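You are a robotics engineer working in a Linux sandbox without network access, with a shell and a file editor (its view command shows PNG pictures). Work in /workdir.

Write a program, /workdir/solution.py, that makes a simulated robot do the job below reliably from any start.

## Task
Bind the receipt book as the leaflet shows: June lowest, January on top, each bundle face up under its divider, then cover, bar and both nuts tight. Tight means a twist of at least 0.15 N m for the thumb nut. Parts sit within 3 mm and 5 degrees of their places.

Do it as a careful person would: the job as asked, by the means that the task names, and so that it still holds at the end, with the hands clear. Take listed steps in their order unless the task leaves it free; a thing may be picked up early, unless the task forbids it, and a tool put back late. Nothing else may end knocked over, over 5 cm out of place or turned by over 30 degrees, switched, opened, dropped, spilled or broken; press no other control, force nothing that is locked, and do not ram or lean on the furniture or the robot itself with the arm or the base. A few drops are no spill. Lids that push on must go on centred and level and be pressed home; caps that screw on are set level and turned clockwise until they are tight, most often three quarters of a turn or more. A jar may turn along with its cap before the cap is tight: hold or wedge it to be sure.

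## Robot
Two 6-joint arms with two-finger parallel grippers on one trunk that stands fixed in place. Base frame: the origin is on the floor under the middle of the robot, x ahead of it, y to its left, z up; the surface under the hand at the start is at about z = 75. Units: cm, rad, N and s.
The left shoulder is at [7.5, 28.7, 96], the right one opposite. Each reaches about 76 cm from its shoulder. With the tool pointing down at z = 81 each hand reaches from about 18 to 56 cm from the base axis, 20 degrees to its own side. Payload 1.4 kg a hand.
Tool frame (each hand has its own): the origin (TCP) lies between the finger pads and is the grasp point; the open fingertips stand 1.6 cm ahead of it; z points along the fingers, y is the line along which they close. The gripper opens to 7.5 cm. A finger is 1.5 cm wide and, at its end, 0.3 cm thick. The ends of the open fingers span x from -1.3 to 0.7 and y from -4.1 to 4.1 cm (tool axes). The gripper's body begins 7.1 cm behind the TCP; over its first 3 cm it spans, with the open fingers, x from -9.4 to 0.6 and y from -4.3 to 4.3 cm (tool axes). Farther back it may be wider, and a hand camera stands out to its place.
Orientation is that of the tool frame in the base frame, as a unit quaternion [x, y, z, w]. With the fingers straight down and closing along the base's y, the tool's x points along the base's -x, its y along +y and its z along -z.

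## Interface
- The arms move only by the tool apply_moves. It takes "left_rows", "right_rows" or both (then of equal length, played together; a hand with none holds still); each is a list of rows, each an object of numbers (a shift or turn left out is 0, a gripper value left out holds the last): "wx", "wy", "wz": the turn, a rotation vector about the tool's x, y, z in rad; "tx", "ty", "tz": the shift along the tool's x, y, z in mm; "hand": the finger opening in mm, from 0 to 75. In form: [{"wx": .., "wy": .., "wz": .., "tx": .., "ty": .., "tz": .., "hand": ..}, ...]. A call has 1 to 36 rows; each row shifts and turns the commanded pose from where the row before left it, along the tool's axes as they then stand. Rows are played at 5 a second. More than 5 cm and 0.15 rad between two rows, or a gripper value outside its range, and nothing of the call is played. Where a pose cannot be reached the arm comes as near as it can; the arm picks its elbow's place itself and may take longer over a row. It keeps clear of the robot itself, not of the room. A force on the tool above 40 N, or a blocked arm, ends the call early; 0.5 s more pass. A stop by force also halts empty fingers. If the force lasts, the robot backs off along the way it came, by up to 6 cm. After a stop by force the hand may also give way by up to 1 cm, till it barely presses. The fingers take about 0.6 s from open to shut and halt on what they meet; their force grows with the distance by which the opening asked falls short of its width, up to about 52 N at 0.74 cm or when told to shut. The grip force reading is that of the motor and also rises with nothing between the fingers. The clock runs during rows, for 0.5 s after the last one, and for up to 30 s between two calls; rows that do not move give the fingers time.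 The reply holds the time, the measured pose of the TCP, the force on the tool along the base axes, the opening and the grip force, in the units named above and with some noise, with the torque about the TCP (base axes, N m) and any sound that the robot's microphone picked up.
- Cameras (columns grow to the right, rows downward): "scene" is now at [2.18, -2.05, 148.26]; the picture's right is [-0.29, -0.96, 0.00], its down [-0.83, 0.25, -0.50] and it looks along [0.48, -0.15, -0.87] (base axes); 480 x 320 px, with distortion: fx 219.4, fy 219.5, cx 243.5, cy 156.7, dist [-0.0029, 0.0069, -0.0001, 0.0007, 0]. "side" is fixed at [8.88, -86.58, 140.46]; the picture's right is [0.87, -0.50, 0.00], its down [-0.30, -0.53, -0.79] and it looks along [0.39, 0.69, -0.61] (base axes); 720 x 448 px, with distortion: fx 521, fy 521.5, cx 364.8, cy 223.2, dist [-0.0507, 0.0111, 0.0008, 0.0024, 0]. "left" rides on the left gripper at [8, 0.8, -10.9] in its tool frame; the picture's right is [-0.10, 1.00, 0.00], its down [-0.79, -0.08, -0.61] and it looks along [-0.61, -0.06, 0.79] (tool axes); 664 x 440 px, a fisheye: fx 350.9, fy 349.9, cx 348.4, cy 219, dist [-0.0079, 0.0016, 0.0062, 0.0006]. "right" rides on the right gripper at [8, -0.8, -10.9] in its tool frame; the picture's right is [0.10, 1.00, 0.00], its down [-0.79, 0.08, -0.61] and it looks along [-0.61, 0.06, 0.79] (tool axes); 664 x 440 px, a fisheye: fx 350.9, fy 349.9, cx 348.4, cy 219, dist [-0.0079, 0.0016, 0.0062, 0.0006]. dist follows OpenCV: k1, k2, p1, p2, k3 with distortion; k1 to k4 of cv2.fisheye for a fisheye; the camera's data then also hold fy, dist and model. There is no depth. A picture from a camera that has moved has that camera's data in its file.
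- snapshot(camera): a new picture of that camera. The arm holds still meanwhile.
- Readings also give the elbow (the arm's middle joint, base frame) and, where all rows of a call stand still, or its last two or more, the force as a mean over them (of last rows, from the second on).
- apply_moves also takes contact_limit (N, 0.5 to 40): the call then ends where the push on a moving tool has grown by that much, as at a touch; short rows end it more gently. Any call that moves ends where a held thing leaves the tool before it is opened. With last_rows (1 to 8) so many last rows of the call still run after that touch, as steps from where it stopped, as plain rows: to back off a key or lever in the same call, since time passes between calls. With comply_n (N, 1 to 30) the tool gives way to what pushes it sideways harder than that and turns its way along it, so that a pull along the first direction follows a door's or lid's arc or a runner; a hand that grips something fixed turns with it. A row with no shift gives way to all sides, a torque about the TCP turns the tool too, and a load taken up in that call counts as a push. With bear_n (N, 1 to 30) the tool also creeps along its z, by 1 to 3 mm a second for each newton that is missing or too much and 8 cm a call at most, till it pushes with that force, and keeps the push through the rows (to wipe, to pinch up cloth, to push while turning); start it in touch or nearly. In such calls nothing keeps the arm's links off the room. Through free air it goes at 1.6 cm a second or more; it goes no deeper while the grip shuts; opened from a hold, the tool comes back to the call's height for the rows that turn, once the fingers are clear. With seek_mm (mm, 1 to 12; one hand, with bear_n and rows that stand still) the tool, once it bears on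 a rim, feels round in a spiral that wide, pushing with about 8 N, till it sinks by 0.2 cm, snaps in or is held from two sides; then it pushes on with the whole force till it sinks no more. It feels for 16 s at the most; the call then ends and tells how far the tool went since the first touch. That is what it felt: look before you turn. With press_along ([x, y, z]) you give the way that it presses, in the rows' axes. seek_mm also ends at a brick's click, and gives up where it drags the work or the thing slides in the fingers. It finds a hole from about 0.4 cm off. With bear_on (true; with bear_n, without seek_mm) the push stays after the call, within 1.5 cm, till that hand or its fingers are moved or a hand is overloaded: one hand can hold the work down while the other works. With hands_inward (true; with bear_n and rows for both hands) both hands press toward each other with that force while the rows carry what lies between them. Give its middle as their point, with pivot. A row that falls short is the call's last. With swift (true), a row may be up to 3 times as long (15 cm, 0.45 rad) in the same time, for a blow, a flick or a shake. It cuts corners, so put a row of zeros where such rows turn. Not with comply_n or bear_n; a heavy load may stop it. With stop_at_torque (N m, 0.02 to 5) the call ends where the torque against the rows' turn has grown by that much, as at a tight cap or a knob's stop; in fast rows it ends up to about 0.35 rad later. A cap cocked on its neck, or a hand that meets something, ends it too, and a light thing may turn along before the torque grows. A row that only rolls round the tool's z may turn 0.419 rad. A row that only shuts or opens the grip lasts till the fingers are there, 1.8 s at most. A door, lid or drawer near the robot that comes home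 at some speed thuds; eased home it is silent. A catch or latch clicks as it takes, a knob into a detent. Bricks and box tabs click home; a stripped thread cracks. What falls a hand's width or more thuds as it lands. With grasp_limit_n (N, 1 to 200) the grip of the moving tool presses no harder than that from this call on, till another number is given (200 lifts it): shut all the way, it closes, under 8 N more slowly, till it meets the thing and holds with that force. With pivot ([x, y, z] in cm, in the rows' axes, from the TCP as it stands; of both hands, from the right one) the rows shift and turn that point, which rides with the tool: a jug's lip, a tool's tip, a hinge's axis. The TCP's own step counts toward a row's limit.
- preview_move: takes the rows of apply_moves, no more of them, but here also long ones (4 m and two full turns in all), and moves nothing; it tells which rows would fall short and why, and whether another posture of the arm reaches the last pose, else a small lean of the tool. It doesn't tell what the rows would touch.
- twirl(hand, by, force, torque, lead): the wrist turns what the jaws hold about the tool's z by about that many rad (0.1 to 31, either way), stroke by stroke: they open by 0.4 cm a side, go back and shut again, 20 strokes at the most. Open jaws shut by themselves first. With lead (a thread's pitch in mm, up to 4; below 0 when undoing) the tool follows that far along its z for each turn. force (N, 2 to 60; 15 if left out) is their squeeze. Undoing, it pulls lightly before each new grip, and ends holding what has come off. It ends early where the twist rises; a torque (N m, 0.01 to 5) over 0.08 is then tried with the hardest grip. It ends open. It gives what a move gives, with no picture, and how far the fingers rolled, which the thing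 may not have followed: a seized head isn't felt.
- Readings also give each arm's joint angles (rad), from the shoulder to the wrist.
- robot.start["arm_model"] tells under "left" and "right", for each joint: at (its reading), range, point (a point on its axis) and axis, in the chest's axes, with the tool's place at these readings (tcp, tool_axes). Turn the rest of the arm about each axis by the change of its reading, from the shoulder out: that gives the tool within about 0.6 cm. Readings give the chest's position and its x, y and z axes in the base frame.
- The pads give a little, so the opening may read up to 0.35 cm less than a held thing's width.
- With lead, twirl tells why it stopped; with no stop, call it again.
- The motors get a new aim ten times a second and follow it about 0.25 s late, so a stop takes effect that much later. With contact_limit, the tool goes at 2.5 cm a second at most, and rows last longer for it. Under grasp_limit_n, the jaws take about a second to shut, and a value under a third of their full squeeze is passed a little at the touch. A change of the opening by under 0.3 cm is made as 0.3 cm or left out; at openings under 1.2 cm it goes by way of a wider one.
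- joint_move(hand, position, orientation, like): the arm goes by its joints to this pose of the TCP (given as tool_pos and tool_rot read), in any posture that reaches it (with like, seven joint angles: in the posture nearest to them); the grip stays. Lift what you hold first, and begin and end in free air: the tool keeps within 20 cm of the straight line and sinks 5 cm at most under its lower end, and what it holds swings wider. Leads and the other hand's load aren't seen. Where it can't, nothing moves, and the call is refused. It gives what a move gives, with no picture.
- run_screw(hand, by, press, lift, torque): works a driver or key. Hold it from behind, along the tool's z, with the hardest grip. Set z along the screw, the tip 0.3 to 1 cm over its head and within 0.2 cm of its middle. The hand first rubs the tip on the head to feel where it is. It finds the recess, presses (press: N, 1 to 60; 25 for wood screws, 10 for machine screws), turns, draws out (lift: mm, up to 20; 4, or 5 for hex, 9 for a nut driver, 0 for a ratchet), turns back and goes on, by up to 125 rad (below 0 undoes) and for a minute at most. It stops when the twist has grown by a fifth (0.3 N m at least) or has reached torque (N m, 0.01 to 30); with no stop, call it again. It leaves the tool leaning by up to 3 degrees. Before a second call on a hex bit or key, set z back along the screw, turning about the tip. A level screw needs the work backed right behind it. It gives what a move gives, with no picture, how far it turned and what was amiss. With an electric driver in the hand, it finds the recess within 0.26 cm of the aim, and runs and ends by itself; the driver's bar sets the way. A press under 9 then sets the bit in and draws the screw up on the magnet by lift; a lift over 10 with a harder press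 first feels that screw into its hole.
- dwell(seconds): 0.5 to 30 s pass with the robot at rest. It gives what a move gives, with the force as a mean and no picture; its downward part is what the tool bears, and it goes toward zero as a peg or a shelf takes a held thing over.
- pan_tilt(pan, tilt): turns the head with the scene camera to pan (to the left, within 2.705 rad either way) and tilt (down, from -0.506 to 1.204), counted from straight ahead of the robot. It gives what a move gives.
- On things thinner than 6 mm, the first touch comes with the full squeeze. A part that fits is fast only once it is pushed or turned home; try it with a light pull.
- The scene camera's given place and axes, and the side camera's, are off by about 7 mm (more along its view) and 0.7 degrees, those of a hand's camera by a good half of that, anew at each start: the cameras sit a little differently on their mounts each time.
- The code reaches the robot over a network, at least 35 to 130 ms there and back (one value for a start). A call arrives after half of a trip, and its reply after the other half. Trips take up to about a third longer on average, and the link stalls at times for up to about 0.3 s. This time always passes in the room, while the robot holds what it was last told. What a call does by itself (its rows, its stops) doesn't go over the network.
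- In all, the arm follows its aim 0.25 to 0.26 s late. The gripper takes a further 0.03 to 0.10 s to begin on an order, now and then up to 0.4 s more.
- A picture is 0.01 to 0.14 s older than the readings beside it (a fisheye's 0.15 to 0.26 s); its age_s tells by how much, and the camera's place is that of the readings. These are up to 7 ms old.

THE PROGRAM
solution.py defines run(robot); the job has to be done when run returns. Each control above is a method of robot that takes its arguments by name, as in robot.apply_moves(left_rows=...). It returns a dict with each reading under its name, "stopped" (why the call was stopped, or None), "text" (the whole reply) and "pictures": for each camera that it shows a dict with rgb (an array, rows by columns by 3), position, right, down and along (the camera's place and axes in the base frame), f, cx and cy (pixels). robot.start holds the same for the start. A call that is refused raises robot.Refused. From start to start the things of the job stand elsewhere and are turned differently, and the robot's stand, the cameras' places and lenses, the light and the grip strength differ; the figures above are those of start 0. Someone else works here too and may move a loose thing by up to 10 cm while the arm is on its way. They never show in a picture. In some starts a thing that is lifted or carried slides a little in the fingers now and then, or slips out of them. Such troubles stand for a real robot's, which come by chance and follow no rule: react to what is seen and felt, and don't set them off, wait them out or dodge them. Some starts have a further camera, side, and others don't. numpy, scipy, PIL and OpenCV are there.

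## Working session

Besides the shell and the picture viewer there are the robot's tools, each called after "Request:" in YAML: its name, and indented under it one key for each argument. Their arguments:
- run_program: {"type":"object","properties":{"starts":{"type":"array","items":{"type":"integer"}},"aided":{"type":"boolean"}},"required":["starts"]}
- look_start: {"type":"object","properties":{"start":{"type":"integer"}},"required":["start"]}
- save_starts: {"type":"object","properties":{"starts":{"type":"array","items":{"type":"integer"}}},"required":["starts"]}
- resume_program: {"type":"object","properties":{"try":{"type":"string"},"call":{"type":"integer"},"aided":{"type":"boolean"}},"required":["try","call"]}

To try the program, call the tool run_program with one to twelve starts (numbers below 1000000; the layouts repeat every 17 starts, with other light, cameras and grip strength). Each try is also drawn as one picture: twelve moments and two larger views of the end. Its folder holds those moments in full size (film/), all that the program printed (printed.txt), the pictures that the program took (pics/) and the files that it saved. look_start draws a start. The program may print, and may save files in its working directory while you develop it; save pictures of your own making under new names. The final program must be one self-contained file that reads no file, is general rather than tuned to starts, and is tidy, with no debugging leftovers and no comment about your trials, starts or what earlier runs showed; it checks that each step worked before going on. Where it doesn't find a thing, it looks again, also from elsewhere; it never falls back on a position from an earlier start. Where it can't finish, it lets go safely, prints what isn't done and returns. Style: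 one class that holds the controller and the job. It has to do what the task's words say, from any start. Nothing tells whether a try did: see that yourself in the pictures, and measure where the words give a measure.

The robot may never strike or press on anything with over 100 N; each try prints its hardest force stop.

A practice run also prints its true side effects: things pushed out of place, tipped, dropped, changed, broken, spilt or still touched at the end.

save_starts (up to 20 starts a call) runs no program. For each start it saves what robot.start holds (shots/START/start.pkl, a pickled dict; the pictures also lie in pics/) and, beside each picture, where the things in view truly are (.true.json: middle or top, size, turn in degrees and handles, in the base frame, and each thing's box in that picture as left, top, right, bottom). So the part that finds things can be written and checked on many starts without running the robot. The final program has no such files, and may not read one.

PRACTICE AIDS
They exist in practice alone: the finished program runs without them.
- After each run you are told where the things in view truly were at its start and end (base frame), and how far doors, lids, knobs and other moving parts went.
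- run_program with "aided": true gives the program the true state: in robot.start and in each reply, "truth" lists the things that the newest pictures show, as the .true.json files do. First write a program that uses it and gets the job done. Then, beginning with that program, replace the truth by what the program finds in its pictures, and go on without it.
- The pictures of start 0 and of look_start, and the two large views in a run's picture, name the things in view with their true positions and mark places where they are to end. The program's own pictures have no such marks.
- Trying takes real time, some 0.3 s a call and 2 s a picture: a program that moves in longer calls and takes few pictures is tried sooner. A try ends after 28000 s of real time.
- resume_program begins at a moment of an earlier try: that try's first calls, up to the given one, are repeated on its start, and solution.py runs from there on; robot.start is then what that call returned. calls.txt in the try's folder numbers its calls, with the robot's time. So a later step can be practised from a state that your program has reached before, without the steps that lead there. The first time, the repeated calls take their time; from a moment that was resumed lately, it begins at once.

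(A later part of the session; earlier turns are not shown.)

Request:
run_program:
  starts: [0,1,2,3,58,8,11,13,16,39,43,46]
  aided: true

```text
start 0: the program ran to its end; ended at 1631 s after 1331 calls; force stops 0; side effects: none; picture: runs/020_start0/film.png
truly, at the start (base frame, cm): posted back board middle [50.5, -12.0, 79.7], turned -90.0 degrees; purple receipt bundle middle [39.2, 9.9, 77.1], turned -93.0 degrees; purple divider middle [54.6, -33.3, 76.8], turned -90.0 degrees; blue receipt bundle middle [55.1, 0.7, 77.1], turned -93.0 degrees; blue divider middle [38.2, -24.9, 76.8], turned -90.0 degrees; green receipt bundle middle [39.6, 18.3, 77.1], turned -93.0 degrees; green divider middle [54.6, -41.7, 76.8], turned -90.0 degrees; yellow receipt bundle middle [56.0, 17.4, 77.1], turned -93.0 degrees; yellow divider middle [38.2, -41.7, 76.8], turned -90.0 degrees; orange receipt bundle middle [38.8, 1.5, 77.1], turned -93.0 degrees; orange divider middle [54.6, -24.9, 76.8], turned -90.0 degrees; pink receipt bundle middle [55.5, 9.1, 77.1], turned -93.0 degrees; pink divider middle [38.2, -33.3, 76.8], turned -90.0 degrees; book cover middle [55.2, -50.1, 76.9], turned -90.0 degrees; press bar middle [38.8, -50.1, 76.9], turned -90.0 degrees; thumb nut middle [43.2, 26.5, 76.6], turned -93.0 degrees
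truly, at the end (base frame, cm): posted back board middle [50.6, -14.5, 79.7], turned -87.0 degrees; purple receipt bundle middle [51.2, -14.4, 76.2], turned -87.0 degrees; purple divider middle [50.5, -14.4, 76.8], turned -87.0 degrees; blue receipt bundle middle [51.1, -14.4, 77.3], turned -87.0 degrees; blue divider middle [50.4, -14.5, 77.9], turned -87.0 degrees; green receipt bundle middle [51.2, -14.4, 78.4], turned -87.0 degrees; green divider middle [50.6, -14.5, 79.0], turned -87.0 degrees; yellow receipt bundle middle [51.1, -14.4, 79.5], turned -87.0 degrees; yellow divider middle [50.4, -14.5, 80.1], turned -87.0 degrees; orange receipt bundle middle [51.1, -14.4, 80.6], turned -87.0 degrees; orange divider middle [50.4, -14.5, 81.2], turned -87.0 degrees; pink receipt bundle middle [51.2, -14.4, 81.7], turned -87.0 degrees; pink divider middle [50.4, -14.5, 82.3], turned -87.0 degrees; book cover middle [51.0, -14.5, 82.6], turned -87.0 degrees; press bar middle [50.9, -12.7, 83.0], turned -87.0 degrees; thumb nut middle [43.3, 27.1, 76.6], turned -92.0 degrees
Starting over with the June bundle: injected.
Starting over with the June bundle: the fingers missed the June bundle.
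Starting over with the June bundle: the right hand was stopped: stopped in row 8 (right hand): the arm was blocked (hand on something outside); the commanded pose is now the measured one.
Starting over with the June bundle: the right hand was stopped: stopped in row 9 (right hand): the arm was blocked (hand on something outside); the commanded pose is now the measured one.
Starting over with the June bundle: the right hand was stopped: stopped in row 10 (right hand): the arm was blocked (hand on something outside); the commanded pose is now the measured one.
Starting over with the June divider: injected.
Starting over with the June divider: the right hand was stopped: stopped in row 5 (right hand): the held thing left the tool; the commanded pose is now the measured one.
Starting over with the January bundle: injected.
Starting over with the January divider: injected.
Starting over with the cover: injected.
Starting over with the bar: injected.
Starting over with the bar: the fingers missed the bar.
Starting over with the bar: the fingers missed the bar.
Starting over with the bar: the fingers missed the bar.

start 1: the program ran to its end; ended at 1715 s after 1289 calls; force stops 0; side effects: none; picture: runs/020_start1/film.png
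truly, at the start (base frame, cm): posted back board middle [50.5, -17.0, 79.7], turned -90.0 degrees; purple receipt bundle middle [37.7, 3.6, 77.1], turned -91.0 degrees; purple divider middle [54.6, -38.3, 76.8], turned -90.0 degrees; blue receipt bundle middle [53.9, -5.1, 77.1], turned -91.0 degrees; blue divider middle [38.2, -29.9, 76.8], turned -90.0 degrees; green receipt bundle middle [37.8, 12.0, 77.1], turned -91.0 degrees; green divider middle [54.6, -46.7, 76.8], turned -90.0 degrees; yellow receipt bundle middle [54.2, 11.7, 77.1], turned -91.0 degrees; yellow divider middle [38.2, -46.7, 76.8], turned -90.0 degrees; orange receipt bundle middle [37.5, -4.8, 77.1], turned -91.0 degrees; orange divider middle [54.6, -29.9, 76.8], turned -90.0 degrees; pink receipt bundle middle [54.1, 3.3, 77.1], turned -91.0 degrees; pink divider middle [38.2, -38.3, 76.8], turned -90.0 degrees; book cover middle [55.2, -55.1, 76.9], turned -90.0 degrees; press bar middle [38.8, -55.1, 76.9], turned -90.0 degrees; thumb nut middle [41.2, 20.3, 76.6], turned -91.0 degrees
truly, at the end (base frame, cm): posted back board middle [50.5, -17.0, 79.7], turned -90.0 degrees; purple receipt bundle middle [51.1, -16.9, 76.2], turned -90.0 degrees; purple divider middle [50.4, -17.0, 76.8], turned -90.0 degrees; blue receipt bundle middle [51.1, -16.9, 77.3], turned -90.0 degrees; blue divider middle [50.3, -17.0, 77.9], turned -90.0 degrees; green receipt bundle middle [51.1, -16.9, 78.4], turned -90.0 degrees; green divider middle [50.4, -17.0, 79.0], turned -90.0 degrees; yellow receipt bundle middle [51.1, -17.0, 79.5], turned -90.0 degrees; yellow divider middle [50.4, -16.9, 80.1], turned -90.0 degrees; orange receipt bundle middle [51.1, -16.9, 80.6], turned -90.0 degrees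; orange divider middle [50.5, -16.9, 81.2], turned -90.0 degrees; pink receipt bundle middle [51.1, -16.9, 81.7], turned -90.0 degrees; pink divider middle [43.0, -30.2, 75.1], turned -101.0 degrees; book cover middle [47.7, -63.5, 76.9], turned -101.0 degrees; press bar middle [31.6, -60.2, 76.9], turned -101.0 degrees; thumb nut middle [41.2, 20.3, 76.6], turned -91.0 degrees
Starting over with the May divider: injected.
Starting over with the April divider: injected.
Starting over with the April divider: the fingers missed the April divider.
Starting over with the April divider: the fingers missed the April divider.
Starting over with the April divider: the fingers missed the April divider.
Starting over with the April divider: the fingers missed the April divider.
Starting over with the April divider: the fingers missed the April divider.
Starting over with the March bundle: injected.
Starting over with the January divider: injected.
Starting over with the January divider: the fingers missed the January divider.
Starting over with the January divider: the fingers missed the January divider.
Starting over with the January divider: the fingers missed the January divider.
Starting over with the January divider: the fingers missed the January divider.
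Starting over with the January divider: the fingers missed the January divider.
Starting over with the January divider: the fingers missed the January divider.

start 2: the program ran to its end; ended at 988 s after 767 calls; force stops 6, the hardest at 43 N; side effects: none; picture: runs/020_start2/film.png
truly, at the start (base frame, cm): posted back board middle [40.5, -7.0, 79.7], turned -90.0 degrees; purple receipt bundle middle [28.0, 13.9, 77.1], turned -90.0 degrees; purple divider middle [44.6, -28.3, 76.8], turned -90.0 degrees; blue receipt bundle middle [44.4, 5.4, 77.1], turned -90.0 degrees; blue divider middle [28.2, -19.9, 76.8], turned -90.0 degrees; green receipt bundle middle [28.0, 22.3, 77.1], turned -90.0 degrees; green divider middle [44.6, -36.7, 76.8], turned -90.0 degrees; yellow receipt bundle middle [44.4, 22.2, 77.1], turned -90.0 degrees; yellow divider middle [28.2, -36.7, 76.8], turned -90.0 degrees; orange receipt bundle middle [28.0, 5.5, 77.1], turned -90.0 degrees; orange divider middle [44.6, -19.9, 76.8], turned -90.0 degrees; pink receipt bundle middle [44.4, 13.8, 77.1], turned -90.0 degrees; pink divider middle [28.2, -28.3, 76.8], turned -90.0 degrees; book cover middle [45.2, -45.1, 76.9], turned -90.0 degrees; press bar middle [28.8, -45.1, 76.9], turned -90.0 degrees; thumb nut middle [31.3, 30.7, 76.6], turned -90.0 degrees
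truly, at the end (base frame, cm): posted back board middle [40.7, -6.4, 79.7], turned -90.0 degrees; purple receipt bundle middle [41.2, -6.4, 76.2], turned -91.0 degrees; purple divider middle [40.7, -6.4, 76.8], turned -91.0 degrees; blue receipt bundle middle [41.3, -6.4, 77.3], turned -91.0 degrees; blue divider middle [40.6, -6.3, 77.9], turned -90.0 degrees; green receipt bundle middle [41.3, -6.3, 78.4], turned -90.0 degrees; green divider middle [40.6, -6.3, 79.0], turned -90.0 degrees; yellow receipt bundle middle [41.3, -6.3, 79.5], turned -91.0 degrees; yellow divider middle [40.6, -6.3, 80.1], turned -90.0 degrees; orange receipt bundle middle [41.3, -6.3, 80.6], turned -90.0 degrees; orange divider middle [40.6, -6.3, 81.2], turned -91.0 degrees; pink receipt bundle middle [41.3, -6.4, 81.7], turned -91.0 degrees; pink divider middle [40.7, -6.3, 82.3], turned -90.0 degrees; book cover middle [42.5, -12.7, 75.6], turned -89.0 degrees; press bar middle [28.8, -45.1, 76.9], turned -90.0 degrees; thumb nut middle [31.3, 30.7, 76.6], turned -90.0 degrees
Starting over with the May divider: injected.
Starting over with the April divider: injected.
Starting over with the March divider: injected.
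Starting over with the January divider: injected.
Starting over with the cover: injected.
Starting over with the cover: the right hand was stopped: stopped in row 6 (right hand): the force on the tool passed its limit at 41 N (the readings are from after the stop); the commanded pose is now the measured one.
Starting over with the cover: the right hand was stopped: stopped in row 2 (right hand): the force on the tool passed its limit at 41 N (the readings are from after the stop); the commanded pose is now the measured one.
Starting over with the cover: the right hand was stopped: stopped in row 4 (right hand): the force on the tool passed its limit at 43 N (the readings are from after the stop); the commanded pose is now the measured one.
Starting over with the cover: the right hand was stopped: stopped in row 4 (right hand): the force on the tool passed its limit at 42 N (the readings are from after the stop); the commanded pose is now the measured one.
Starting over with the cover: the right hand was stopped: stopped in row 4 (right hand): the force on the tool passed its limit at 43 N (the readings are from after the stop); the commanded pose is now the measured one.
Starting over with the cover: the right hand was stopped: stopped in row 5 (right hand): the force on the tool passed its limit at 43 N (the readings are from after the stop); the commanded pose is now the measured one.

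start 3: the program ran to its end; ended at 1306 s after 1016 calls; force stops 0; side effects: none; picture: runs/020_start3/film.png
truly, at the start (base frame, cm): posted back board middle [45.5, -7.0, 79.7], turned -90.0 degrees; purple receipt bundle middle [33.8, 14.3, 77.1], turned -90.0 degrees; purple divider middle [49.6, -28.3, 76.8], turned -90.0 degrees; blue receipt bundle middle [50.2, 5.9, 77.1], turned -90.0 degrees; blue divider middle [33.2, -19.9, 76.8], turned -90.0 degrees; green receipt bundle middle [33.8, 22.7, 77.1], turned -90.0 degrees; green divider middle [49.6, -36.7, 76.8], turned -90.0 degrees; yellow receipt bundle middle [50.2, 22.7, 77.1], turned -90.0 degrees; yellow divider middle [33.2, -36.7, 76.8], turned -90.0 degrees; orange receipt bundle middle [33.8, 5.9, 77.1], turned -90.0 degrees; orange divider middle [49.6, -19.9, 76.8], turned -90.0 degrees; pink receipt bundle middle [50.2, 14.3, 77.1], turned -90.0 degrees; pink divider middle [33.2, -28.3, 76.8], turned -90.0 degrees; book cover middle [50.2, -45.1, 76.9], turned -90.0 degrees; press bar middle [33.8, -45.1, 76.9], turned -90.0 degrees; thumb nut middle [37.0, 31.1, 76.6], turned -90.0 degrees
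truly, at the end (base frame, cm): posted back board middle [45.8, -7.0, 79.7], turned -90.0 degrees; purple receipt bundle middle [46.4, -6.9, 76.2], turned -90.0 degrees; purple divider middle [45.7, -7.1, 76.8], turned -91.0 degrees; blue receipt bundle middle [46.4, -7.0, 77.3], turned -90.0 degrees; blue divider middle [45.7, -7.1, 77.9], turned -90.0 degrees; green receipt bundle middle [46.4, -7.1, 78.4], turned -90.0 degrees; green divider middle [45.8, -7.1, 79.0], turned -90.0 degrees; yellow receipt bundle middle [46.4, -7.1, 79.5], turned -90.0 degrees; yellow divider middle [45.7, -7.1, 80.1], turned -90.0 degrees; orange receipt bundle middle [46.4, -6.9, 80.6], turned -90.0 degrees; orange divider middle [45.8, -7.1, 81.2], turned -90.0 degrees; pink receipt bundle middle [46.4, -7.0, 81.7], turned -90.0 degrees; pink divider middle [45.8, -7.0, 82.3], turned -90.0 degrees; book cover middle [46.4, -7.0, 82.6], turned -90.0 degrees; press bar middle [46.4, -5.2, 83.0], turned -91.0 degrees; thumb nut middle [37.0, 31.2, 76.6], turned -90.0 degrees
Starting over with the June divider: injected.
Starting over with the March divider: injected.
Starting over with the March divider: the right hand was stopped: stopped in row 5 (right hand): the held thing left the tool; the commanded pose is now the measured one.
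Starting over with the February bundle: injected.
Starting over with the February bundle: the fingers missed the February bundle.
Starting over with the January bundle: the left hand was stopped: stopped in row 5 (left hand): the held thing left the tool; the commanded pose is now the measured one.
Starting over with the January bundle: injected.
Starting over with the cover: injected.
Starting over with the bar: the right hand was stopped: stopped in row 5 (right hand): the held thing left the tool; the commanded pose is now the measured one.
Starting over with the far nut: the far nut does not sit right in the fingers.

start 58: the program ran to its end; ended at 863 s after 570 calls; force stops 2, the hardest at 62 N; side effects: none; picture: runs/020_start58/film.png
truly, at the start (base frame, cm): posted back board middle [35.5, -2.0, 79.7], turned -90.0 degrees; purple receipt bundle middle [23.6, 18.7, 77.1], turned -90.0 degrees; purple divider middle [39.6, -23.3, 76.8], turned -90.0 degrees; blue receipt bundle middle [39.9, 10.2, 77.1], turned -90.0 degrees; blue divider middle [23.2, -14.9, 76.8], turned -90.0 degrees; green receipt bundle middle [23.6, 27.1, 77.1], turned -90.0 degrees; green divider middle [39.6, -31.7, 76.8], turned -90.0 degrees; yellow receipt bundle middle [40.0, 27.0, 77.1], turned -90.0 degrees; yellow divider middle [23.2, -31.7, 76.8], turned -90.0 degrees; orange receipt bundle middle [23.5, 10.3, 77.1], turned -90.0 degrees; orange divider middle [39.6, -14.9, 76.8], turned -90.0 degrees; pink receipt bundle middle [40.0, 18.6, 77.1], turned -90.0 degrees; pink divider middle [23.2, -23.3, 76.8], turned -90.0 degrees; book cover middle [40.2, -40.1, 76.9], turned -90.0 degrees; press bar middle [23.8, -40.1, 76.9],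 turned -90.0 degrees; thumb nut middle [26.9, 35.5, 76.6], turned -90.0 degrees
truly, at the end (base frame, cm): posted back board middle [36.0, -4.5, 79.7], turned -116.0 degrees; purple receipt bundle middle [36.6, -4.8, 76.2], turned -116.0 degrees; purple divider middle [35.8, -4.4, 76.8], turned -117.0 degrees; blue receipt bundle middle [36.4, -5.6, 79.8], turned 64.0 degrees; blue divider middle [23.2, -15.0, 76.8], turned -90.0 degrees; green receipt bundle middle [23.6, 27.1, 77.1], turned -90.0 degrees; green divider middle [39.6, -31.8, 76.8], turned -90.0 degrees; yellow receipt bundle middle [40.0, 27.1, 77.1], turned -90.0 degrees; yellow divider middle [23.2, -31.8, 76.8], turned -90.0 degrees; orange receipt bundle middle [23.5, 10.3, 77.1], turned -90.0 degrees; orange divider middle [39.6, -15.0, 76.8], turned -90.0 degrees; pink receipt bundle middle [40.0, 18.7, 77.1], turned -90.0 degrees; pink divider middle [23.2, -23.4, 76.8], turned -90.0 degrees; book cover middle [40.2, -40.2, 76.9], turned -90.0 degrees; press bar middle [23.8, -40.2, 76.9], turned -90.0 degrees; thumb nut middle [26.9, 35.5, 76.6], turned -90.0 degrees
Starting over with the May bundle: injected.
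Starting over with the May bundle: the left hand was stopped: stopped in row 5 (left hand): the force on the tool passed its limit at 55 N (the readings are from after the stop); the commanded pose is now the measured one.
Starting over with the May bundle: the fingers missed the May bundle.
Starting over with the May bundle: the fingers missed the May bundle.
Starting over with the May bundle: the left hand was stopped: stopped in row 7 (left hand): the force on the tool passed its limit at 62 N (the readings are from after the stop); the commanded pose is now the measured one.

start 8: the program ran to its end; ended at 1272 s after 959 calls; force stops 0; side effects: none; picture: runs/020_start8/film.png
truly, at the start (base frame, cm): posted back board middle [40.5, 3.0, 79.7], turned -90.0 degrees; purple receipt bundle middle [28.2, 25.7, 77.1], turned -95.0 degrees; purple divider middle [44.6, -18.3, 76.8], turned -90.0 degrees; blue receipt bundle middle [43.8, 15.9, 77.1], turned -95.0 degrees; blue divider middle [28.2, -9.9, 76.8], turned -90.0 degrees; green receipt bundle middle [28.9, 34.1, 77.1], turned -95.0 degrees; green divider middle [44.6, -26.7, 76.8], turned -90.0 degrees; yellow receipt bundle middle [45.3, 32.6, 77.1], turned -95.0 degrees; yellow divider middle [28.2, -26.7, 76.8], turned -90.0 degrees; orange receipt bundle middle [27.4, 17.3, 77.1], turned -95.0 degrees; orange divider middle [44.6, -9.9, 76.8], turned -90.0 degrees; pink receipt bundle middle [44.5, 24.2, 77.1], turned -95.0 degrees; pink divider middle [28.2, -18.3, 76.8], turned -90.0 degrees; book cover middle [45.2, -35.1, 76.9], turned -90.0 degrees; press bar middle [28.8, -35.1, 76.9], turned -90.0 degrees; thumb nut middle [32.9, 42.2, 76.6], turned -95.0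 degrees
truly, at the end (base frame, cm): posted back board middle [38.7, 15.2, 79.8], turned -94.0 degrees; purple receipt bundle middle [39.0, 12.0, 78.6], turned -95.0 degrees; purple divider middle [38.5, 12.6, 78.6], turned -94.0 degrees; blue receipt bundle middle [39.0, 13.1, 78.8], turned -94.0 degrees; blue divider middle [38.6, 13.6, 79.0], turned -94.0 degrees; green receipt bundle middle [39.2, 14.0, 79.4], turned -95.0 degrees; green divider middle [38.6, 14.6, 79.4], turned -94.0 degrees; yellow receipt bundle middle [39.1, 15.1, 79.6], turned -94.0 degrees; yellow divider middle [38.6, 15.7, 79.8], turned -94.0 degrees; orange receipt bundle middle [39.2, 16.2, 80.0], turned -94.0 degrees; orange divider middle [28.3, -10.0, 76.8], turned -90.0 degrees; pink receipt bundle middle [44.5, 24.8, 77.1], turned -95.0 degrees; pink divider middle [28.3, -18.8, 76.8], turned -91.0 degrees; book cover middle [44.9, -35.9, 76.9], turned -91.0 degrees; press bar middle [28.5, -35.6, 76.9], turned -91.0 degrees; thumb nut middle [32.7, 42.6, 76.6], turned -95.0 degrees
Starting over with the June divider: injected.
Starting over with the June divider: the fingers missed the June divider.
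Starting over with the February divider: the fingers missed the February divider.
Starting over with the February divider: the fingers missed the February divider.

start 11: the program ran to its end; ended at 945 s after 774 calls; force stops 7, the hardest at 49 N; side effects: none; picture: runs/020_start11/film.png
truly, at the start (base frame, cm): posted back board middle [40.5, -12.0, 79.7], turned -90.0 degrees; purple receipt bundle middle [28.8, 9.3, 77.1], turned -90.0 degrees; purple divider middle [44.6, -33.3, 76.8], turned -90.0 degrees; blue receipt bundle middle [45.2, 0.9, 77.1], turned -90.0 degrees; blue divider middle [28.2, -24.9, 76.8], turned -90.0 degrees; green receipt bundle middle [28.8, 17.7, 77.1], turned -90.0 degrees; green divider middle [44.6, -41.7, 76.8], turned -90.0 degrees; yellow receipt bundle middle [45.2, 17.7, 77.1], turned -90.0 degrees; yellow divider middle [28.2, -41.7, 76.8], turned -90.0 degrees; orange receipt bundle middle [28.8, 0.9, 77.1], turned -90.0 degrees; orange divider middle [44.6, -24.9, 76.8], turned -90.0 degrees; pink receipt bundle middle [45.2, 9.3, 77.1], turned -90.0 degrees; pink divider middle [28.2, -33.3, 76.8], turned -90.0 degrees; book cover middle [45.2, -50.1, 76.9], turned -90.0 degrees; press bar middle [28.8, -50.1, 76.9], turned -90.0 degrees; thumb nut middle [32.0, 26.1, 76.6], turned -90.0 degrees
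truly, at the end (base frame, cm): posted back board middle [41.0, -13.4, 79.7], turned -85.0 degrees; purple receipt bundle middle [41.6, -13.4, 76.2], turned -84.0 degrees; purple divider middle [41.0, -13.5, 76.8], turned -84.0 degrees; blue receipt bundle middle [41.5, -13.5, 77.3], turned -85.0 degrees; blue divider middle [35.3, -20.2, 75.7], turned -90.0 degrees; green receipt bundle middle [41.6, -13.4, 78.2], turned -85.0 degrees; green divider middle [41.0, -13.5, 78.8], turned -85.0 degrees; yellow receipt bundle middle [41.6, -13.3, 79.3], turned -85.0 degrees; yellow divider middle [40.8, -13.5, 79.9], turned -85.0 degrees; orange receipt bundle middle [41.6, -13.4, 80.4], turned -85.0 degrees; orange divider middle [40.9, -13.4, 81.0], turned -85.0 degrees; pink receipt bundle middle [41.6, -13.4, 81.5], turned -84.0 degrees; pink divider middle [40.9, -13.4, 82.1], turned -84.0 degrees; book cover middle [41.5, -13.4, 82.4], turned -84.0 degrees; press bar middle [28.8, -50.1, 76.9], turned -90.0 degrees; thumb nut middle [32.0, 26.1, 76.6], turned -90.0 degrees
Starting over with the May bundle: injected.
Starting over with the May divider: injected.
Starting over with the May divider: the right hand was stopped: stopped in row 4 (right hand): the force on the tool passed its limit at 42 N (the readings are from after the stop); the commanded pose is now the measured one.
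Starting over with the May divider: the right hand was stopped: stopped in row 4 (right hand): the force on the tool passed its limit at 41 N (the readings are from after the stop); the commanded pose is now the measured one.
Starting over with the May divider: the right hand was stopped: stopped in row 4 (right hand): the force on the tool passed its limit at 42 N (the readings are from after the stop); the commanded pose is now the measured one.
Starting over with the May divider: the right hand was stopped: stopped in row 4 (right hand): the force on the tool passed its limit at 43 N (the readings are from after the stop); the commanded pose is now the measured one.
Starting over with the May divider: the right hand was stopped: stopped in row 4 (right hand): the force on the tool passed its limit at 43 N (the readings are from after the stop); the commanded pose is now the measured one.
Starting over with the May divider: the right hand was stopped: stopped in row 4 (right hand): the force on the tool passed its limit at 43 N (the readings are from after the stop); the commanded pose is now the measured one.
Starting over with the April bundle: injected.
Starting over with the April bundle: the right hand was stopped: stopped in row 2 (right hand): the force on the tool passed its limit at 49 N (the readings are from after the stop); the commanded pose is now the measured one.
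Starting over with the March bundle: injected.
Starting over with the February bundle: injected.
Starting over with the January divider: injected.
Starting over with the January divider: the right hand was stopped: stopped in row 4 (right hand): the held thing left the tool; the commanded pose is now the measured one.
Starting over with the cover: injected.

start 13: the program ran to its end; ended at 1271 s after 1016 calls; force stops 1, the hardest at 52 N; side effects: none; picture: runs/020_start13/film.png
truly, at the start (base frame, cm): posted back board middle [45.5, -2.0, 79.7], turned -90.0 degrees; purple receipt bundle middle [34.9, 19.3, 77.1], turned -91.0 degrees; purple divider middle [49.6, -23.3, 76.8], turned -90.0 degrees; blue receipt bundle middle [51.2, 10.7, 77.1], turned -91.0 degrees; blue divider middle [33.2, -14.9, 76.8], turned -90.0 degrees; green receipt bundle middle [35.0, 27.7, 77.1], turned -91.0 degrees; green divider middle [49.6, -31.7, 76.8], turned -90.0 degrees; yellow receipt bundle middle [51.4, 27.5, 77.1], turned -91.0 degrees; yellow divider middle [33.2, -31.7, 76.8], turned -90.0 degrees; orange receipt bundle middle [34.8, 10.9, 77.1], turned -91.0 degrees; orange divider middle [49.6, -14.9, 76.8], turned -90.0 degrees; pink receipt bundle middle [51.3, 19.1, 77.1], turned -91.0 degrees; pink divider middle [33.2, -23.3, 76.8], turned -90.0 degrees; book cover middle [50.2, -40.1, 76.9], turned -90.0 degrees; press bar middle [33.8, -40.1, 76.9], turned -90.0 degrees; thumb nut middle [57.3, 35.3, 76.6], turned 128.0 degrees
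truly, at the end (base frame, cm): posted back board middle [46.0, 0.0, 79.7], turned -95.0 degrees; purple receipt bundle middle [46.5, 0.0, 76.2], turned -94.0 degrees; purple divider middle [46.0, 0.1, 76.8], turned -94.0 degrees; blue receipt bundle middle [46.5, 0.0, 77.3], turned -95.0 degrees; blue divider middle [45.8, 0.1, 77.9], turned -95.0 degrees; green receipt bundle middle [46.6, 0.1, 78.4], turned -95.0 degrees; green divider middle [45.9, 0.1, 79.0], turned -95.0 degrees; yellow receipt bundle middle [46.6, 0.1, 79.5], turned -95.0 degrees; yellow divider middle [45.9, 0.1, 80.1], turned -95.0 degrees; orange receipt bundle middle [46.6, 0.0, 80.6], turned -95.0 degrees; orange divider middle [45.9, 0.0, 81.2], turned -95.0 degrees; pink receipt bundle middle [46.5, 0.1, 81.7], turned -95.0 degrees; pink divider middle [45.9, 0.1, 82.3], turned -95.0 degrees; book cover middle [46.5, 0.0, 82.6], turned -94.0 degrees; press bar middle [46.7, 1.8, 83.0], turned -94.0 degrees; thumb nut middle [50.6, 1.5, 84.3], turned 122.0 degrees
Starting over with the February bundle: injected.
Starting over with the February bundle: the right hand was stopped: stopped in row 5 (right hand): the force on the tool passed its limit at 52 N (the readings are from after the stop); the commanded pose is now the measured one.
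Starting over with the February bundle: the fingers missed the February bundle.
Starting over with the January divider: injected.
Starting over with the January divider: the fingers missed the January divider.
Starting over with the cover: injected.
Starting over with the far nut: injected.

start 16: the program ran to its end; ended at 1381 s after 945 calls; force stops 0; side effects: none; picture: runs/020_start16/film.png
truly, at the start (base frame, cm): posted back board middle [45.5, 3.0, 79.7], turned -90.0 degrees; purple receipt bundle middle [33.5, 23.4, 77.1], turned -88.0 degrees; purple divider middle [49.6, -18.3, 76.8], turned -90.0 degrees; blue receipt bundle middle [50.2, 15.6, 77.1], turned -88.0 degrees; blue divider middle [33.2, -9.9, 76.8], turned -90.0 degrees; green receipt bundle middle [33.2, 31.8, 77.1], turned -88.0 degrees; green divider middle [49.6, -26.7, 76.8], turned -90.0 degrees; yellow receipt bundle middle [49.6, 32.4, 77.1], turned -88.0 degrees; yellow divider middle [33.2, -26.7, 76.8], turned -90.0 degrees; orange receipt bundle middle [33.8, 15.0, 77.1], turned -88.0 degrees; orange divider middle [49.6, -9.9, 76.8], turned -90.0 degrees; pink receipt bundle middle [49.9, 24.0, 77.1], turned -88.0 degrees; pink divider middle [33.2, -18.3, 76.8], turned -90.0 degrees; book cover middle [50.2, -35.1, 76.9], turned -90.0 degrees; press bar middle [33.8, -35.1, 76.9], turned -90.0 degrees; thumb nut middle [36.0, 40.3, 76.6], turned -88.0 degrees
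truly, at the end (base frame, cm): posted back board middle [44.9, 5.2, 79.7], turned -102.0 degrees; purple receipt bundle middle [37.2, 18.4, 76.8], turned -91.0 degrees; purple divider middle [44.9, 5.3, 75.9], turned -102.0 degrees; blue receipt bundle middle [45.4, 5.1, 76.4], turned -102.0 degrees; blue divider middle [44.8, 5.1, 77.0], turned -102.0 degrees; green receipt bundle middle [45.4, 5.0, 77.5], turned -102.0 degrees; green divider middle [44.7, 5.1, 78.1], turned -102.0 degrees; yellow receipt bundle middle [45.4, 5.0, 78.6], turned -102.0 degrees; yellow divider middle [44.7, 5.2, 79.2], turned -102.0 degrees; orange receipt bundle middle [45.3, 5.1, 79.7], turned -102.0 degrees; orange divider middle [44.7, 5.2, 80.3], turned -102.0 degrees; pink receipt bundle middle [47.0, 11.5, 76.5], turned -98.0 degrees; pink divider middle [33.2, -18.4, 76.8], turned -90.0 degrees; book cover middle [50.2, -35.2, 76.9], turned -90.0 degrees; press bar middle [33.8, -35.2, 76.9], turned -90.0 degrees; thumb nut middle [36.1, 40.3, 76.6], turned -88.0 degrees
Starting over with the June bundle: injected.
Starting over with the June bundle: the fingers missed the June bundle.
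Starting over with the March divider: injected.
Starting over with the March divider: the fingers missed the March divider.
Starting over with the March divider: the fingers missed the March divider.
Starting over with the February bundle: the fingers missed the February bundle.
Starting over with the January bundle: the left hand was stopped: stopped in row 5 (left hand): the held thing left the tool; the commanded pose is now the measured one.
Starting over with the January bundle: injected.

start 39: the program ran to its end; ended at 1345 s after 1048 calls; force stops 0; side effects: none; picture: runs/020_start39/film.png
truly, at the start (base frame, cm): posted back board middle [45.5, -17.0, 79.7], turned -90.0 degrees; purple receipt bundle middle [33.4, 4.0, 77.1], turned -90.0 degrees; purple divider middle [49.6, -38.3, 76.8], turned -90.0 degrees; blue receipt bundle middle [49.8, -4.4, 77.1], turned -90.0 degrees; blue divider middle [33.2, -29.9, 76.8], turned -90.0 degrees; green receipt bundle middle [33.4, 12.4, 77.1], turned -90.0 degrees; green divider middle [49.6, -46.7, 76.8], turned -90.0 degrees; yellow receipt bundle middle [49.8, 12.4, 77.1], turned -90.0 degrees; yellow divider middle [33.2, -46.7, 76.8], turned -90.0 degrees; orange receipt bundle middle [33.4, -4.4, 77.1], turned -90.0 degrees; orange divider middle [49.6, -29.9, 76.8], turned -90.0 degrees; pink receipt bundle middle [49.8, 4.0, 77.1], turned -90.0 degrees; pink divider middle [33.2, -38.3, 76.8], turned -90.0 degrees; book cover middle [50.2, -55.1, 76.9], turned -90.0 degrees; press bar middle [33.8, -55.1, 76.9], turned -90.0 degrees; thumb nut middle [36.7, 20.8, 76.6], turned -90.0 degrees
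truly, at the end (base frame, cm): posted back board middle [45.5, -17.0, 79.7], turned -90.0 degrees; purple receipt bundle middle [46.0, -16.9, 76.2], turned -89.0 degrees; purple divider middle [45.4, -17.0, 76.8], turned -89.0 degrees; blue receipt bundle middle [46.1, -16.9, 77.3], turned -90.0 degrees; blue divider middle [45.4, -16.9, 77.9], turned -90.0 degrees; green receipt bundle middle [46.1, -16.9, 78.4], turned -90.0 degrees; green divider middle [45.5, -16.9, 79.0], turned -90.0 degrees; yellow receipt bundle middle [46.1, -17.0, 79.5], turned -90.0 degrees; yellow divider middle [45.3, -17.0, 80.1], turned -90.0 degrees; orange receipt bundle middle [46.1, -16.9, 80.6], turned -90.0 degrees; orange divider middle [45.5, -17.0, 81.2], turned -90.0 degrees; pink receipt bundle middle [46.1, -17.0, 81.7], turned -90.0 degrees; pink divider middle [45.5, -16.9, 82.3], turned -89.0 degrees; book cover middle [46.0, -17.0, 82.6], turned -90.0 degrees; press bar middle [46.0, -15.2, 83.0], turned -90.0 degrees; thumb nut middle [50.0, -15.2, 84.3], turned -17.0 degrees
Starting over with the April divider: injected.
Starting over with the March bundle: injected.
Starting over with the March divider: the right hand was stopped: stopped in row 5 (right hand): the held thing left the tool; the commanded pose is now the measured one.
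Starting over with the March divider: injected.
Starting over with the March divider: the fingers missed the March divider.
Starting over with the March divider: the fingers missed the March divider.
Starting over with the January divider: injected.
Starting over with the cover: injected.
Starting over with the cover: the right hand was stopped: stopped in row 5 (right hand): the held thing left the tool; the commanded pose is now the measured one.
Starting over with the far nut: injected.

start 43: the program ran to its end; ended at 858 s after 690 calls; force stops 6, the hardest at 43 N; side effects: none; picture: runs/020_start43/film.png
truly, at the start (base frame, cm): posted back board middle [40.5, -2.0, 79.7], turned -90.0 degrees; purple receipt bundle middle [28.4, 18.5, 77.1], turned -91.0 degrees; purple divider middle [44.6, -23.3, 76.8], turned -90.0 degrees; blue receipt bundle middle [44.7, 9.7, 77.1], turned -91.0 degrees; blue divider middle [28.2, -14.9, 76.8], turned -90.0 degrees; green receipt bundle middle [28.6, 26.8, 77.1], turned -91.0 degrees; green divider middle [44.6, -31.7, 76.8], turned -90.0 degrees; yellow receipt bundle middle [45.0, 26.5, 77.1], turned -91.0 degrees; yellow divider middle [28.2, -31.7, 76.8], turned -90.0 degrees; orange receipt bundle middle [28.3, 10.1, 77.1], turned -91.0 degrees; orange divider middle [44.6, -14.9, 76.8], turned -90.0 degrees; pink receipt bundle middle [44.8, 18.1, 77.1], turned -91.0 degrees; pink divider middle [28.2, -23.3, 76.8], turned -90.0 degrees; book cover middle [45.2, -40.1, 76.9], turned -90.0 degrees; press bar middle [28.8, -40.1, 76.9], turned -90.0 degrees; thumb nut middle [32.0, 35.2, 76.6], turned -91.0 degrees
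truly, at the end (base frame, cm): posted back board middle [40.9, -1.6, 79.7], turned -90.0 degrees; purple receipt bundle middle [41.4, -1.5, 76.2], turned -89.0 degrees; purple divider middle [40.8, -1.6, 76.8], turned -90.0 degrees; blue receipt bundle middle [41.3, -1.5, 77.3], turned -90.0 degrees; blue divider middle [40.7, -1.5, 77.9], turned -90.0 degrees; green receipt bundle middle [41.4, -1.5, 78.4], turned -90.0 degrees; green divider middle [40.8, -1.5, 79.0], turned -90.0 degrees; yellow receipt bundle middle [41.3, -1.5, 79.5], turned -90.0 degrees; yellow divider middle [40.7, -1.5, 80.1], turned -90.0 degrees; orange receipt bundle middle [41.5, -1.5, 80.6], turned -90.0 degrees; orange divider middle [40.8, -1.5, 81.2], turned -90.0 degrees; pink receipt bundle middle [41.5, -1.5, 81.7], turned -89.0 degrees; pink divider middle [40.8, -1.5, 82.3], turned -90.0 degrees; book cover middle [41.5, -1.5, 82.6], turned -90.0 degrees; press bar middle [39.3, -8.6, 75.2], turned 89.0 degrees; thumb nut middle [32.0, 35.2, 76.6], turned -91.0 degrees
Starting over with the June bundle: injected.
Starting over with the cover: injected.
Starting over with the bar: injected.
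Starting over with the bar: the right hand was stopped: stopped in row 5 (right hand): the force on the tool passed its limit at 41 N (the readings are from after the stop); the commanded pose is now the measured one.
Starting over with the bar: the right hand was stopped: stopped in row 4 (right hand): the force on the tool passed its limit at 42 N (the readings are from after the stop); the commanded pose is now the measured one.
Starting over with the bar: the right hand was stopped: stopped in row 5 (right hand): the force on the tool passed its limit at 42 N (the readings are from after the stop); the commanded pose is now the measured one.
Starting over with the bar: the right hand was stopped: stopped in row 4 (right hand): the force on the tool passed its limit at 42 N (the readings are from after the stop); the commanded pose is now the measured one.
Starting over with the bar: the right hand was stopped: stopped in row 5 (right hand): the force on the tool passed its limit at 42 N (the readings are from after the stop); the commanded pose is now the measured one.
Starting over with the bar: the right hand was stopped: stopped in row 5 (right hand): the force on the tool passed its limit at 43 N (the readings are from after the stop); the commanded pose is now the measured one.

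start 46: the program ran to its end; ended at 1124 s after 895 calls; force stops 0; side effects: none; picture: runs/020_start46/film.png
truly, at the start (base frame, cm): posted back board middle [45.5, -7.0, 79.7], turned -90.0 degrees; purple receipt bundle middle [34.4, 13.9, 77.1], turned -86.0 degrees; purple divider middle [49.6, -28.3, 76.8], turned -90.0 degrees; blue receipt bundle middle [51.4, 6.8, 77.1], turned -86.0 degrees; blue divider middle [33.2, -19.9, 76.8], turned -90.0 degrees; green receipt bundle middle [33.7, 22.3, 77.1], turned -86.0 degrees; green divider middle [49.6, -36.7, 76.8], turned -90.0 degrees; yellow receipt bundle middle [50.1, 23.6, 77.1], turned -86.0 degrees; yellow divider middle [33.2, -36.7, 76.8], turned -90.0 degrees; orange receipt bundle middle [35.0, 5.6, 77.1], turned -86.0 degrees; orange divider middle [49.6, -19.9, 76.8], turned -90.0 degrees; pink receipt bundle middle [50.7, 15.2, 77.1], turned -86.0 degrees; pink divider middle [33.2, -28.3, 76.8], turned -90.0 degrees; book cover middle [50.2, -45.1, 76.9], turned -90.0 degrees; press bar middle [33.8, -45.1, 76.9], turned -90.0 degrees; thumb nut middle [56.4, 31.5, 76.6], turned 101.0 degrees
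truly, at the end (base frame, cm): posted back board middle [45.6, -6.9, 79.7], turned -90.0 degrees; purple receipt bundle middle [46.0, -7.0, 76.2], turned -90.0 degrees; purple divider middle [45.5, -6.9, 76.8], turned -90.0 degrees; blue receipt bundle middle [46.2, -6.9, 77.3], turned -90.0 degrees; blue divider middle [45.6, -6.9, 77.9], turned -90.0 degrees; green receipt bundle middle [46.2, -6.9, 78.4], turned -90.0 degrees; green divider middle [45.6, -7.0, 79.0], turned -90.0 degrees; yellow receipt bundle middle [46.2, -6.9, 79.5], turned -90.0 degrees; yellow divider middle [45.5, -7.0, 80.1], turned -90.0 degrees; orange receipt bundle middle [46.2, -6.9, 80.6], turned -90.0 degrees; orange divider middle [45.4, -6.9, 81.2], turned -90.0 degrees; pink receipt bundle middle [46.2, -6.9, 81.7], turned -89.0 degrees; pink divider middle [45.5, -7.0, 82.3], turned -89.0 degrees; book cover middle [46.0, -6.9, 82.6], turned -90.0 degrees; press bar middle [46.2, -5.1, 83.0], turned -90.0 degrees; thumb nut middle [56.4, 31.5, 76.6], turned 101.0 degrees
Starting over with the May bundle: injected.
Starting over with the May divider: injected.
Starting over with the April divider: injected.
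Starting over with the February divider: injected.
Starting over with the January bundle: injected.
Starting over with the cover: injected.
```

```bash
cd /workdir
cd runs; for d in 020_*; do echo "-- $d"; grep -h "DROP\|FAILED" $d/log.txt | cut -c1-140 | sed 's/ \+/ /g'; done
```

```text
-- 020_start0
[74 118] DROP June bundle 9 hand [-0.46 0.02 11.98] true [([47.7, -5.9, 76.2], -91.0, 0)]
[577 718] DROP June divider 4 hand [ 1.07 -8.7 11.59] true [([53.5, -28.1, 76.9], -89.0, 20)]
[1019 1236] DROP January bundle 3 hand [-9.09 21.04 5.38] true [([51.3, 9.0, 77.1], -92.0, 0)]
[1107 1345] DROP January divider 2 hand [ -8.76 -11.62 7.09] true [([38.8, -32.7, 76.8], -90.0, 0)]
[1164 1410] DROP cover 5 hand [ 0.66 -16.68 6.29] true [([54.2, -42.9, 76.9], -90.0, 0)]
[1221 1479] DROP bar 4 hand [ -8.98 -20.82 6.18] true [([40.6, -44.4, 76.0], -90.0, 0)]
-- 020_start1
[187 250] DROP May divider 4 hand [-4.88 -4.94 11.5 ] true [([39.7, -28.3, 76.8], -90.0, 0)]
[282 364] DROP April divider 4 hand [ 1.6 -14.08 5.97] true [([53.7, -41.8, 76.4], -90.0, 11)]
[624 842] DROP March bundle 5 hand [ 2.28 11.73 5.6 ] true [([54.0, 2.0, 78.0], -91.0, 0)]
[988 1320] DROP January divider 8 hand [-3.49 -5.26 11.77] true [([43.1, -28.2, 75.5], -94.0, 8)]
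[1288 1714] FAILED January divider the January divider could not be put in place
-- 020_start11
[142 196] DROP May bundle 2 hand [ 2.08 7.1 11.58] true [([45.1, 0.8, 77.1], -90.0, 0)]
[196 257] DROP May divider 6 hand [-1.19 -1.07 11.6 ] true [([35.0, -18.4, 75.5], -90.0, 8)]
[267 351] FAILED May divider the May divider could not be put in place
[284 372] DROP April bundle 10 hand [-1.85 3.62 11.69] true [([37.2, -4.9, 76.0], -81.0, 8)]
[416 532] DROP March bundle 4 hand [ 4.68 14.95 6.38] true [([45.2, 11.2, 78.0], -90.0, 0)]
[539 676] DROP February bundle 4 hand [-5.9 7.21 11.47] true [([31.6, -2.6, 76.5], -88.0, 21)]
[655 803] DROP January divider 3 hand [ -9.5 -12. 10.27] true [([30.1, -30.7, 76.6], -89.0, 13)]
[731 895] DROP cover 3 hand [ -0.21 -25.86 6.1 ] true [([44.7, -47.2, 76.6], -89.0, 12)]
-- 020_start13
[456 558] DROP February bundle 3 hand [-6.7 7.39 11.47] true [([36.3, 6.9, 76.4], -89.0, 20)]
[702 882] DROP January divider 7 hand [-2.76 -5.63 12.08] true [([40.0, -11.0, 76.0], -90.0, 19)]
[859 1071] DROP cover 8 hand [ 1.56 -12.02 6.24] true [([48.6, -23.9, 76.9], -92.0, 0)]
[975 1221] DROP far nut 4 hand [ 0.69 21.23 6.19] true [([57.4, 35.3, 76.6], 128.0, 0)]
-- 020_start16
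[73 113] DROP June bundle 4 hand [-7.04 11.02 11.92] true [([36.5, 19.0, 77.6], -88.0, 28)]
[228 400] FAILED June bundle the June bundle was not found
[457 679] DROP March divider 11 hand [-1. -1.47 11.82] true [([42.2, -4.4, 76.2], -89.0, 21)]
[809 1122] DROP January bundle 8 hand [-0.33 0.24 11.51] true [([47.0, 11.5, 76.5], -98.0, 18)]
[945 1381] FAILED January bundle the January bundle was not found
-- 020_start2
[189 256] DROP May divider 6 hand [-1.32 -1.06 11.45] true [([34.0, -14.0, 75.6], -90.0, 9)]
[355 463] DROP April divider 2 hand [ 2.93 -20.68 6.27] true [([44.5, -35.8, 76.8], -90.0, 0)]
[450 582] DROP March divider 3 hand [ -7.46 -19.09 6.16] true [([29.5, -33.9, 76.9], -89.0, 2)]
[636 804] DROP January divider 6 hand [-4.3 -7.33 11.83] true [([33.2, -19.9, 76.8], -90.0, 0)]
[698 881] DROP cover 14 hand [-0.33 0. 11.11] true [([42.2, -13.0, 75.6], -90.0, 8)]
[766 988] FAILED cover the cover could not be put in place
-- 020_start3
[114 166] DROP June divider 3 hand [ 2.03 -12.91 9.4 ] true [([49.1, -25.3, 76.9], -91.0, 2)]
[417 531] DROP March divider 2 hand [ -9.17 -21.37 6.25] true [([33.9, -35.3, 76.8], -90.0, 0)]
[499 634] DROP February bundle 3 hand [-7.21 6.88 11.46] true [([35.3, 2.5, 76.5], -90.0, 22)]
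[686 895] DROP January bundle 7 hand [-11.15 10.08 10. ] true [([38.2, 5.2, 77.1], -91.0, 0)]
[791 1021] DROP cover 8 hand [ 0.84 -11.86 8.71] true [([48.4, -26.7, 76.9], -90.0, 0)]
-- 020_start39
[247 310] DROP April divider 2 hand [ 2.28 -21.07 5.93] true [([49.2, -45.6, 76.8], -90.0, 0)]
[315 391] DROP March bundle 4 hand [ 3.11 13.49 6.29] true [([49.8, 6.4, 78.0], -90.0, 0)]
[418 524] DROP March divider 4 hand [ -6.46 -15.58 6.37] true [([35.1, -41.6, 76.9], -90.0, 21)]
[750 948] DROP January divider 5 hand [-4.48 -5.92 11.67] true [([36.5, -30.8, 76.8], -91.0, 0)]
[823 1037] DROP cover 2 hand [ 3.19 -29.66 6.19] true [([49.9, -53.9, 76.9], -90.0, 0)]
[947 1196] DROP far nut 10 hand [-14.98 9.01 11.82] true [([33.0, 1.2, 77.1], 98.0, 154)]
-- 020_start43
[73 113] DROP June bundle 2 hand [-8.38 13.05 7.02] true [([29.0, 17.8, 77.1], -91.0, 0)]
[543 661] DROP cover 7 hand [ 1.19 -12.61 6.1 ] true [([43.5, -25.7, 76.7], -91.0, 14)]
[612 751] DROP bar 15 hand [-0.15 1.71 11.28] true [([39.3, -8.6, 75.2], 89.0, 180)]
[689 857] FAILED bar the bar could not be put in place
-- 020_start46
[147 207] DROP May bundle 4 hand [-10.5 20.37 6.3 ] true [([45.2, 9.6, 78.0], -86.0, 0)]
[228 307] DROP May divider 3 hand [-7.25 -7.27 11.59] true [([34.9, -18.3, 76.8], -90.0, 0)]
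[348 450] DROP April divider 8 hand [ 0.57 -6.07 11.87] true [([47.1, -19.8, 77.0], -90.0, 0)]
[565 709] DROP February divider 2 hand [ 2.03 -9.03 11.1 ] true [([49.2, -19.7, 76.8], -91.0, 0)]
[618 770] DROP January bundle 3 hand [-6.26 15.43 6.11] true [([47.9, 13.9, 77.1], -79.0, 0)]
[738 920] DROP cover 11 hand [ 0.39 -5.87 11.76] true [([47.2, -18.4, 76.9], -90.0, 0)]
-- 020_start58
[157 217] DROP May bundle 4 hand [ 0.11 1.61 12.06] true [([38.8, 4.3, 75.9], -90.0, 9)]
[459 707] FAILED May bundle the May bundle was not found
[570 863] FAILED May divider the June divider was not found
-- 020_start8
[109 162] DROP June divider 3 hand [ 2.02 -13.15 9.14] true [([44.0, -15.7, 76.6], -90.0, 14)]
[807 1060] FAILED February divider the February bundle was not found
[959 1272] FAILED January bundle the February bundle was not found
```

```bash
cd /workdir/runs; grep -A28 "== February divider" 020_start8/log.txt | head -48 | cut -c1-150
```

```text
[513 652] == February divider right lean 12 
[517 659]    book right top q 0.92 w 0.83 posts q 0.85 w 0.80 top-in-book -0.5,-0.6,55.2mm 0.1,0.1,-0.0deg | 408.5,34.2,757.8mm 0.0,-0.0,0.8deg
[523 665]    inspect False 0.0,0.0,0.0mm -0.0,-0.0,0.0deg
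[529 672]    searched February divider 466.6,-45.5,760.3mm -17.4,0.7,-7.0deg
[529 672] == February divider left lean 8 relay
[533 683]    inspect True -0.5,-1.2,-0.7mm -0.4,0.2,0.2deg
[548 706]    shut 0.0 2.9
[548 706] TROUBLE the fingers missed the February divider
[555 720]    searched February divider 467.7,-44.9,756.4mm -10.2,-0.9,-6.3deg
[555 720] == February divider right lean 12 relay
[558 725]    inspect True 0.2,-0.6,1.5mm 0.1,0.1,-0.0deg
[565 737]    felt 15.7,-0.9,2.1mm -0.3,167.9,0.1deg [-1.2 -1.3  2.8]
[576 749]    shallow [ 0.04 -0.    0.32]
[586 760]    shallow [ 0.01 -0.02  0.29]
[596 770]    shallow [-0.04  0.07  0.23]
[606 781]    shallow [-0.01 -0.02  0.21]
[616 791]    shallow [ 0.02 -0.02  0.21]
[626 802]    shallow [-0.02  0.01  0.19]
[627 807]    shut 0.0 2.0
[627 807] TROUBLE the fingers missed the February divider
[633 814]    searched February divider 471.0,-18.3,751.8mm 0.1,-0.2,0.2deg
[633 814] == February divider right lean 8 relay
[636 820]    inspect True -0.0,0.7,0.2mm -0.1,0.2,0.0deg
[643 830]    shut 5.75 7.5
[647 836]    held -0.9,0.3,-4.7mm 0.0,0.1,0.4deg gap 5.75 q 0.87 w 0.67
[654 844] == February divider right lean 8 
[657 847]    book NOT SEEN
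[660 849]    book NOT SEEN
[663 851]    book NOT SEEN
[807 1060] FAILED February divider the February bundle was not found
[807 1060] == January bundle left lean 12 
[810 1066]    book NOT SEEN
[813 1068]    book NOT SEEN
[816 1070]    book NOT SEEN
[959 1272] FAILED January bundle the February bundle was not found
[959 1272] END
```

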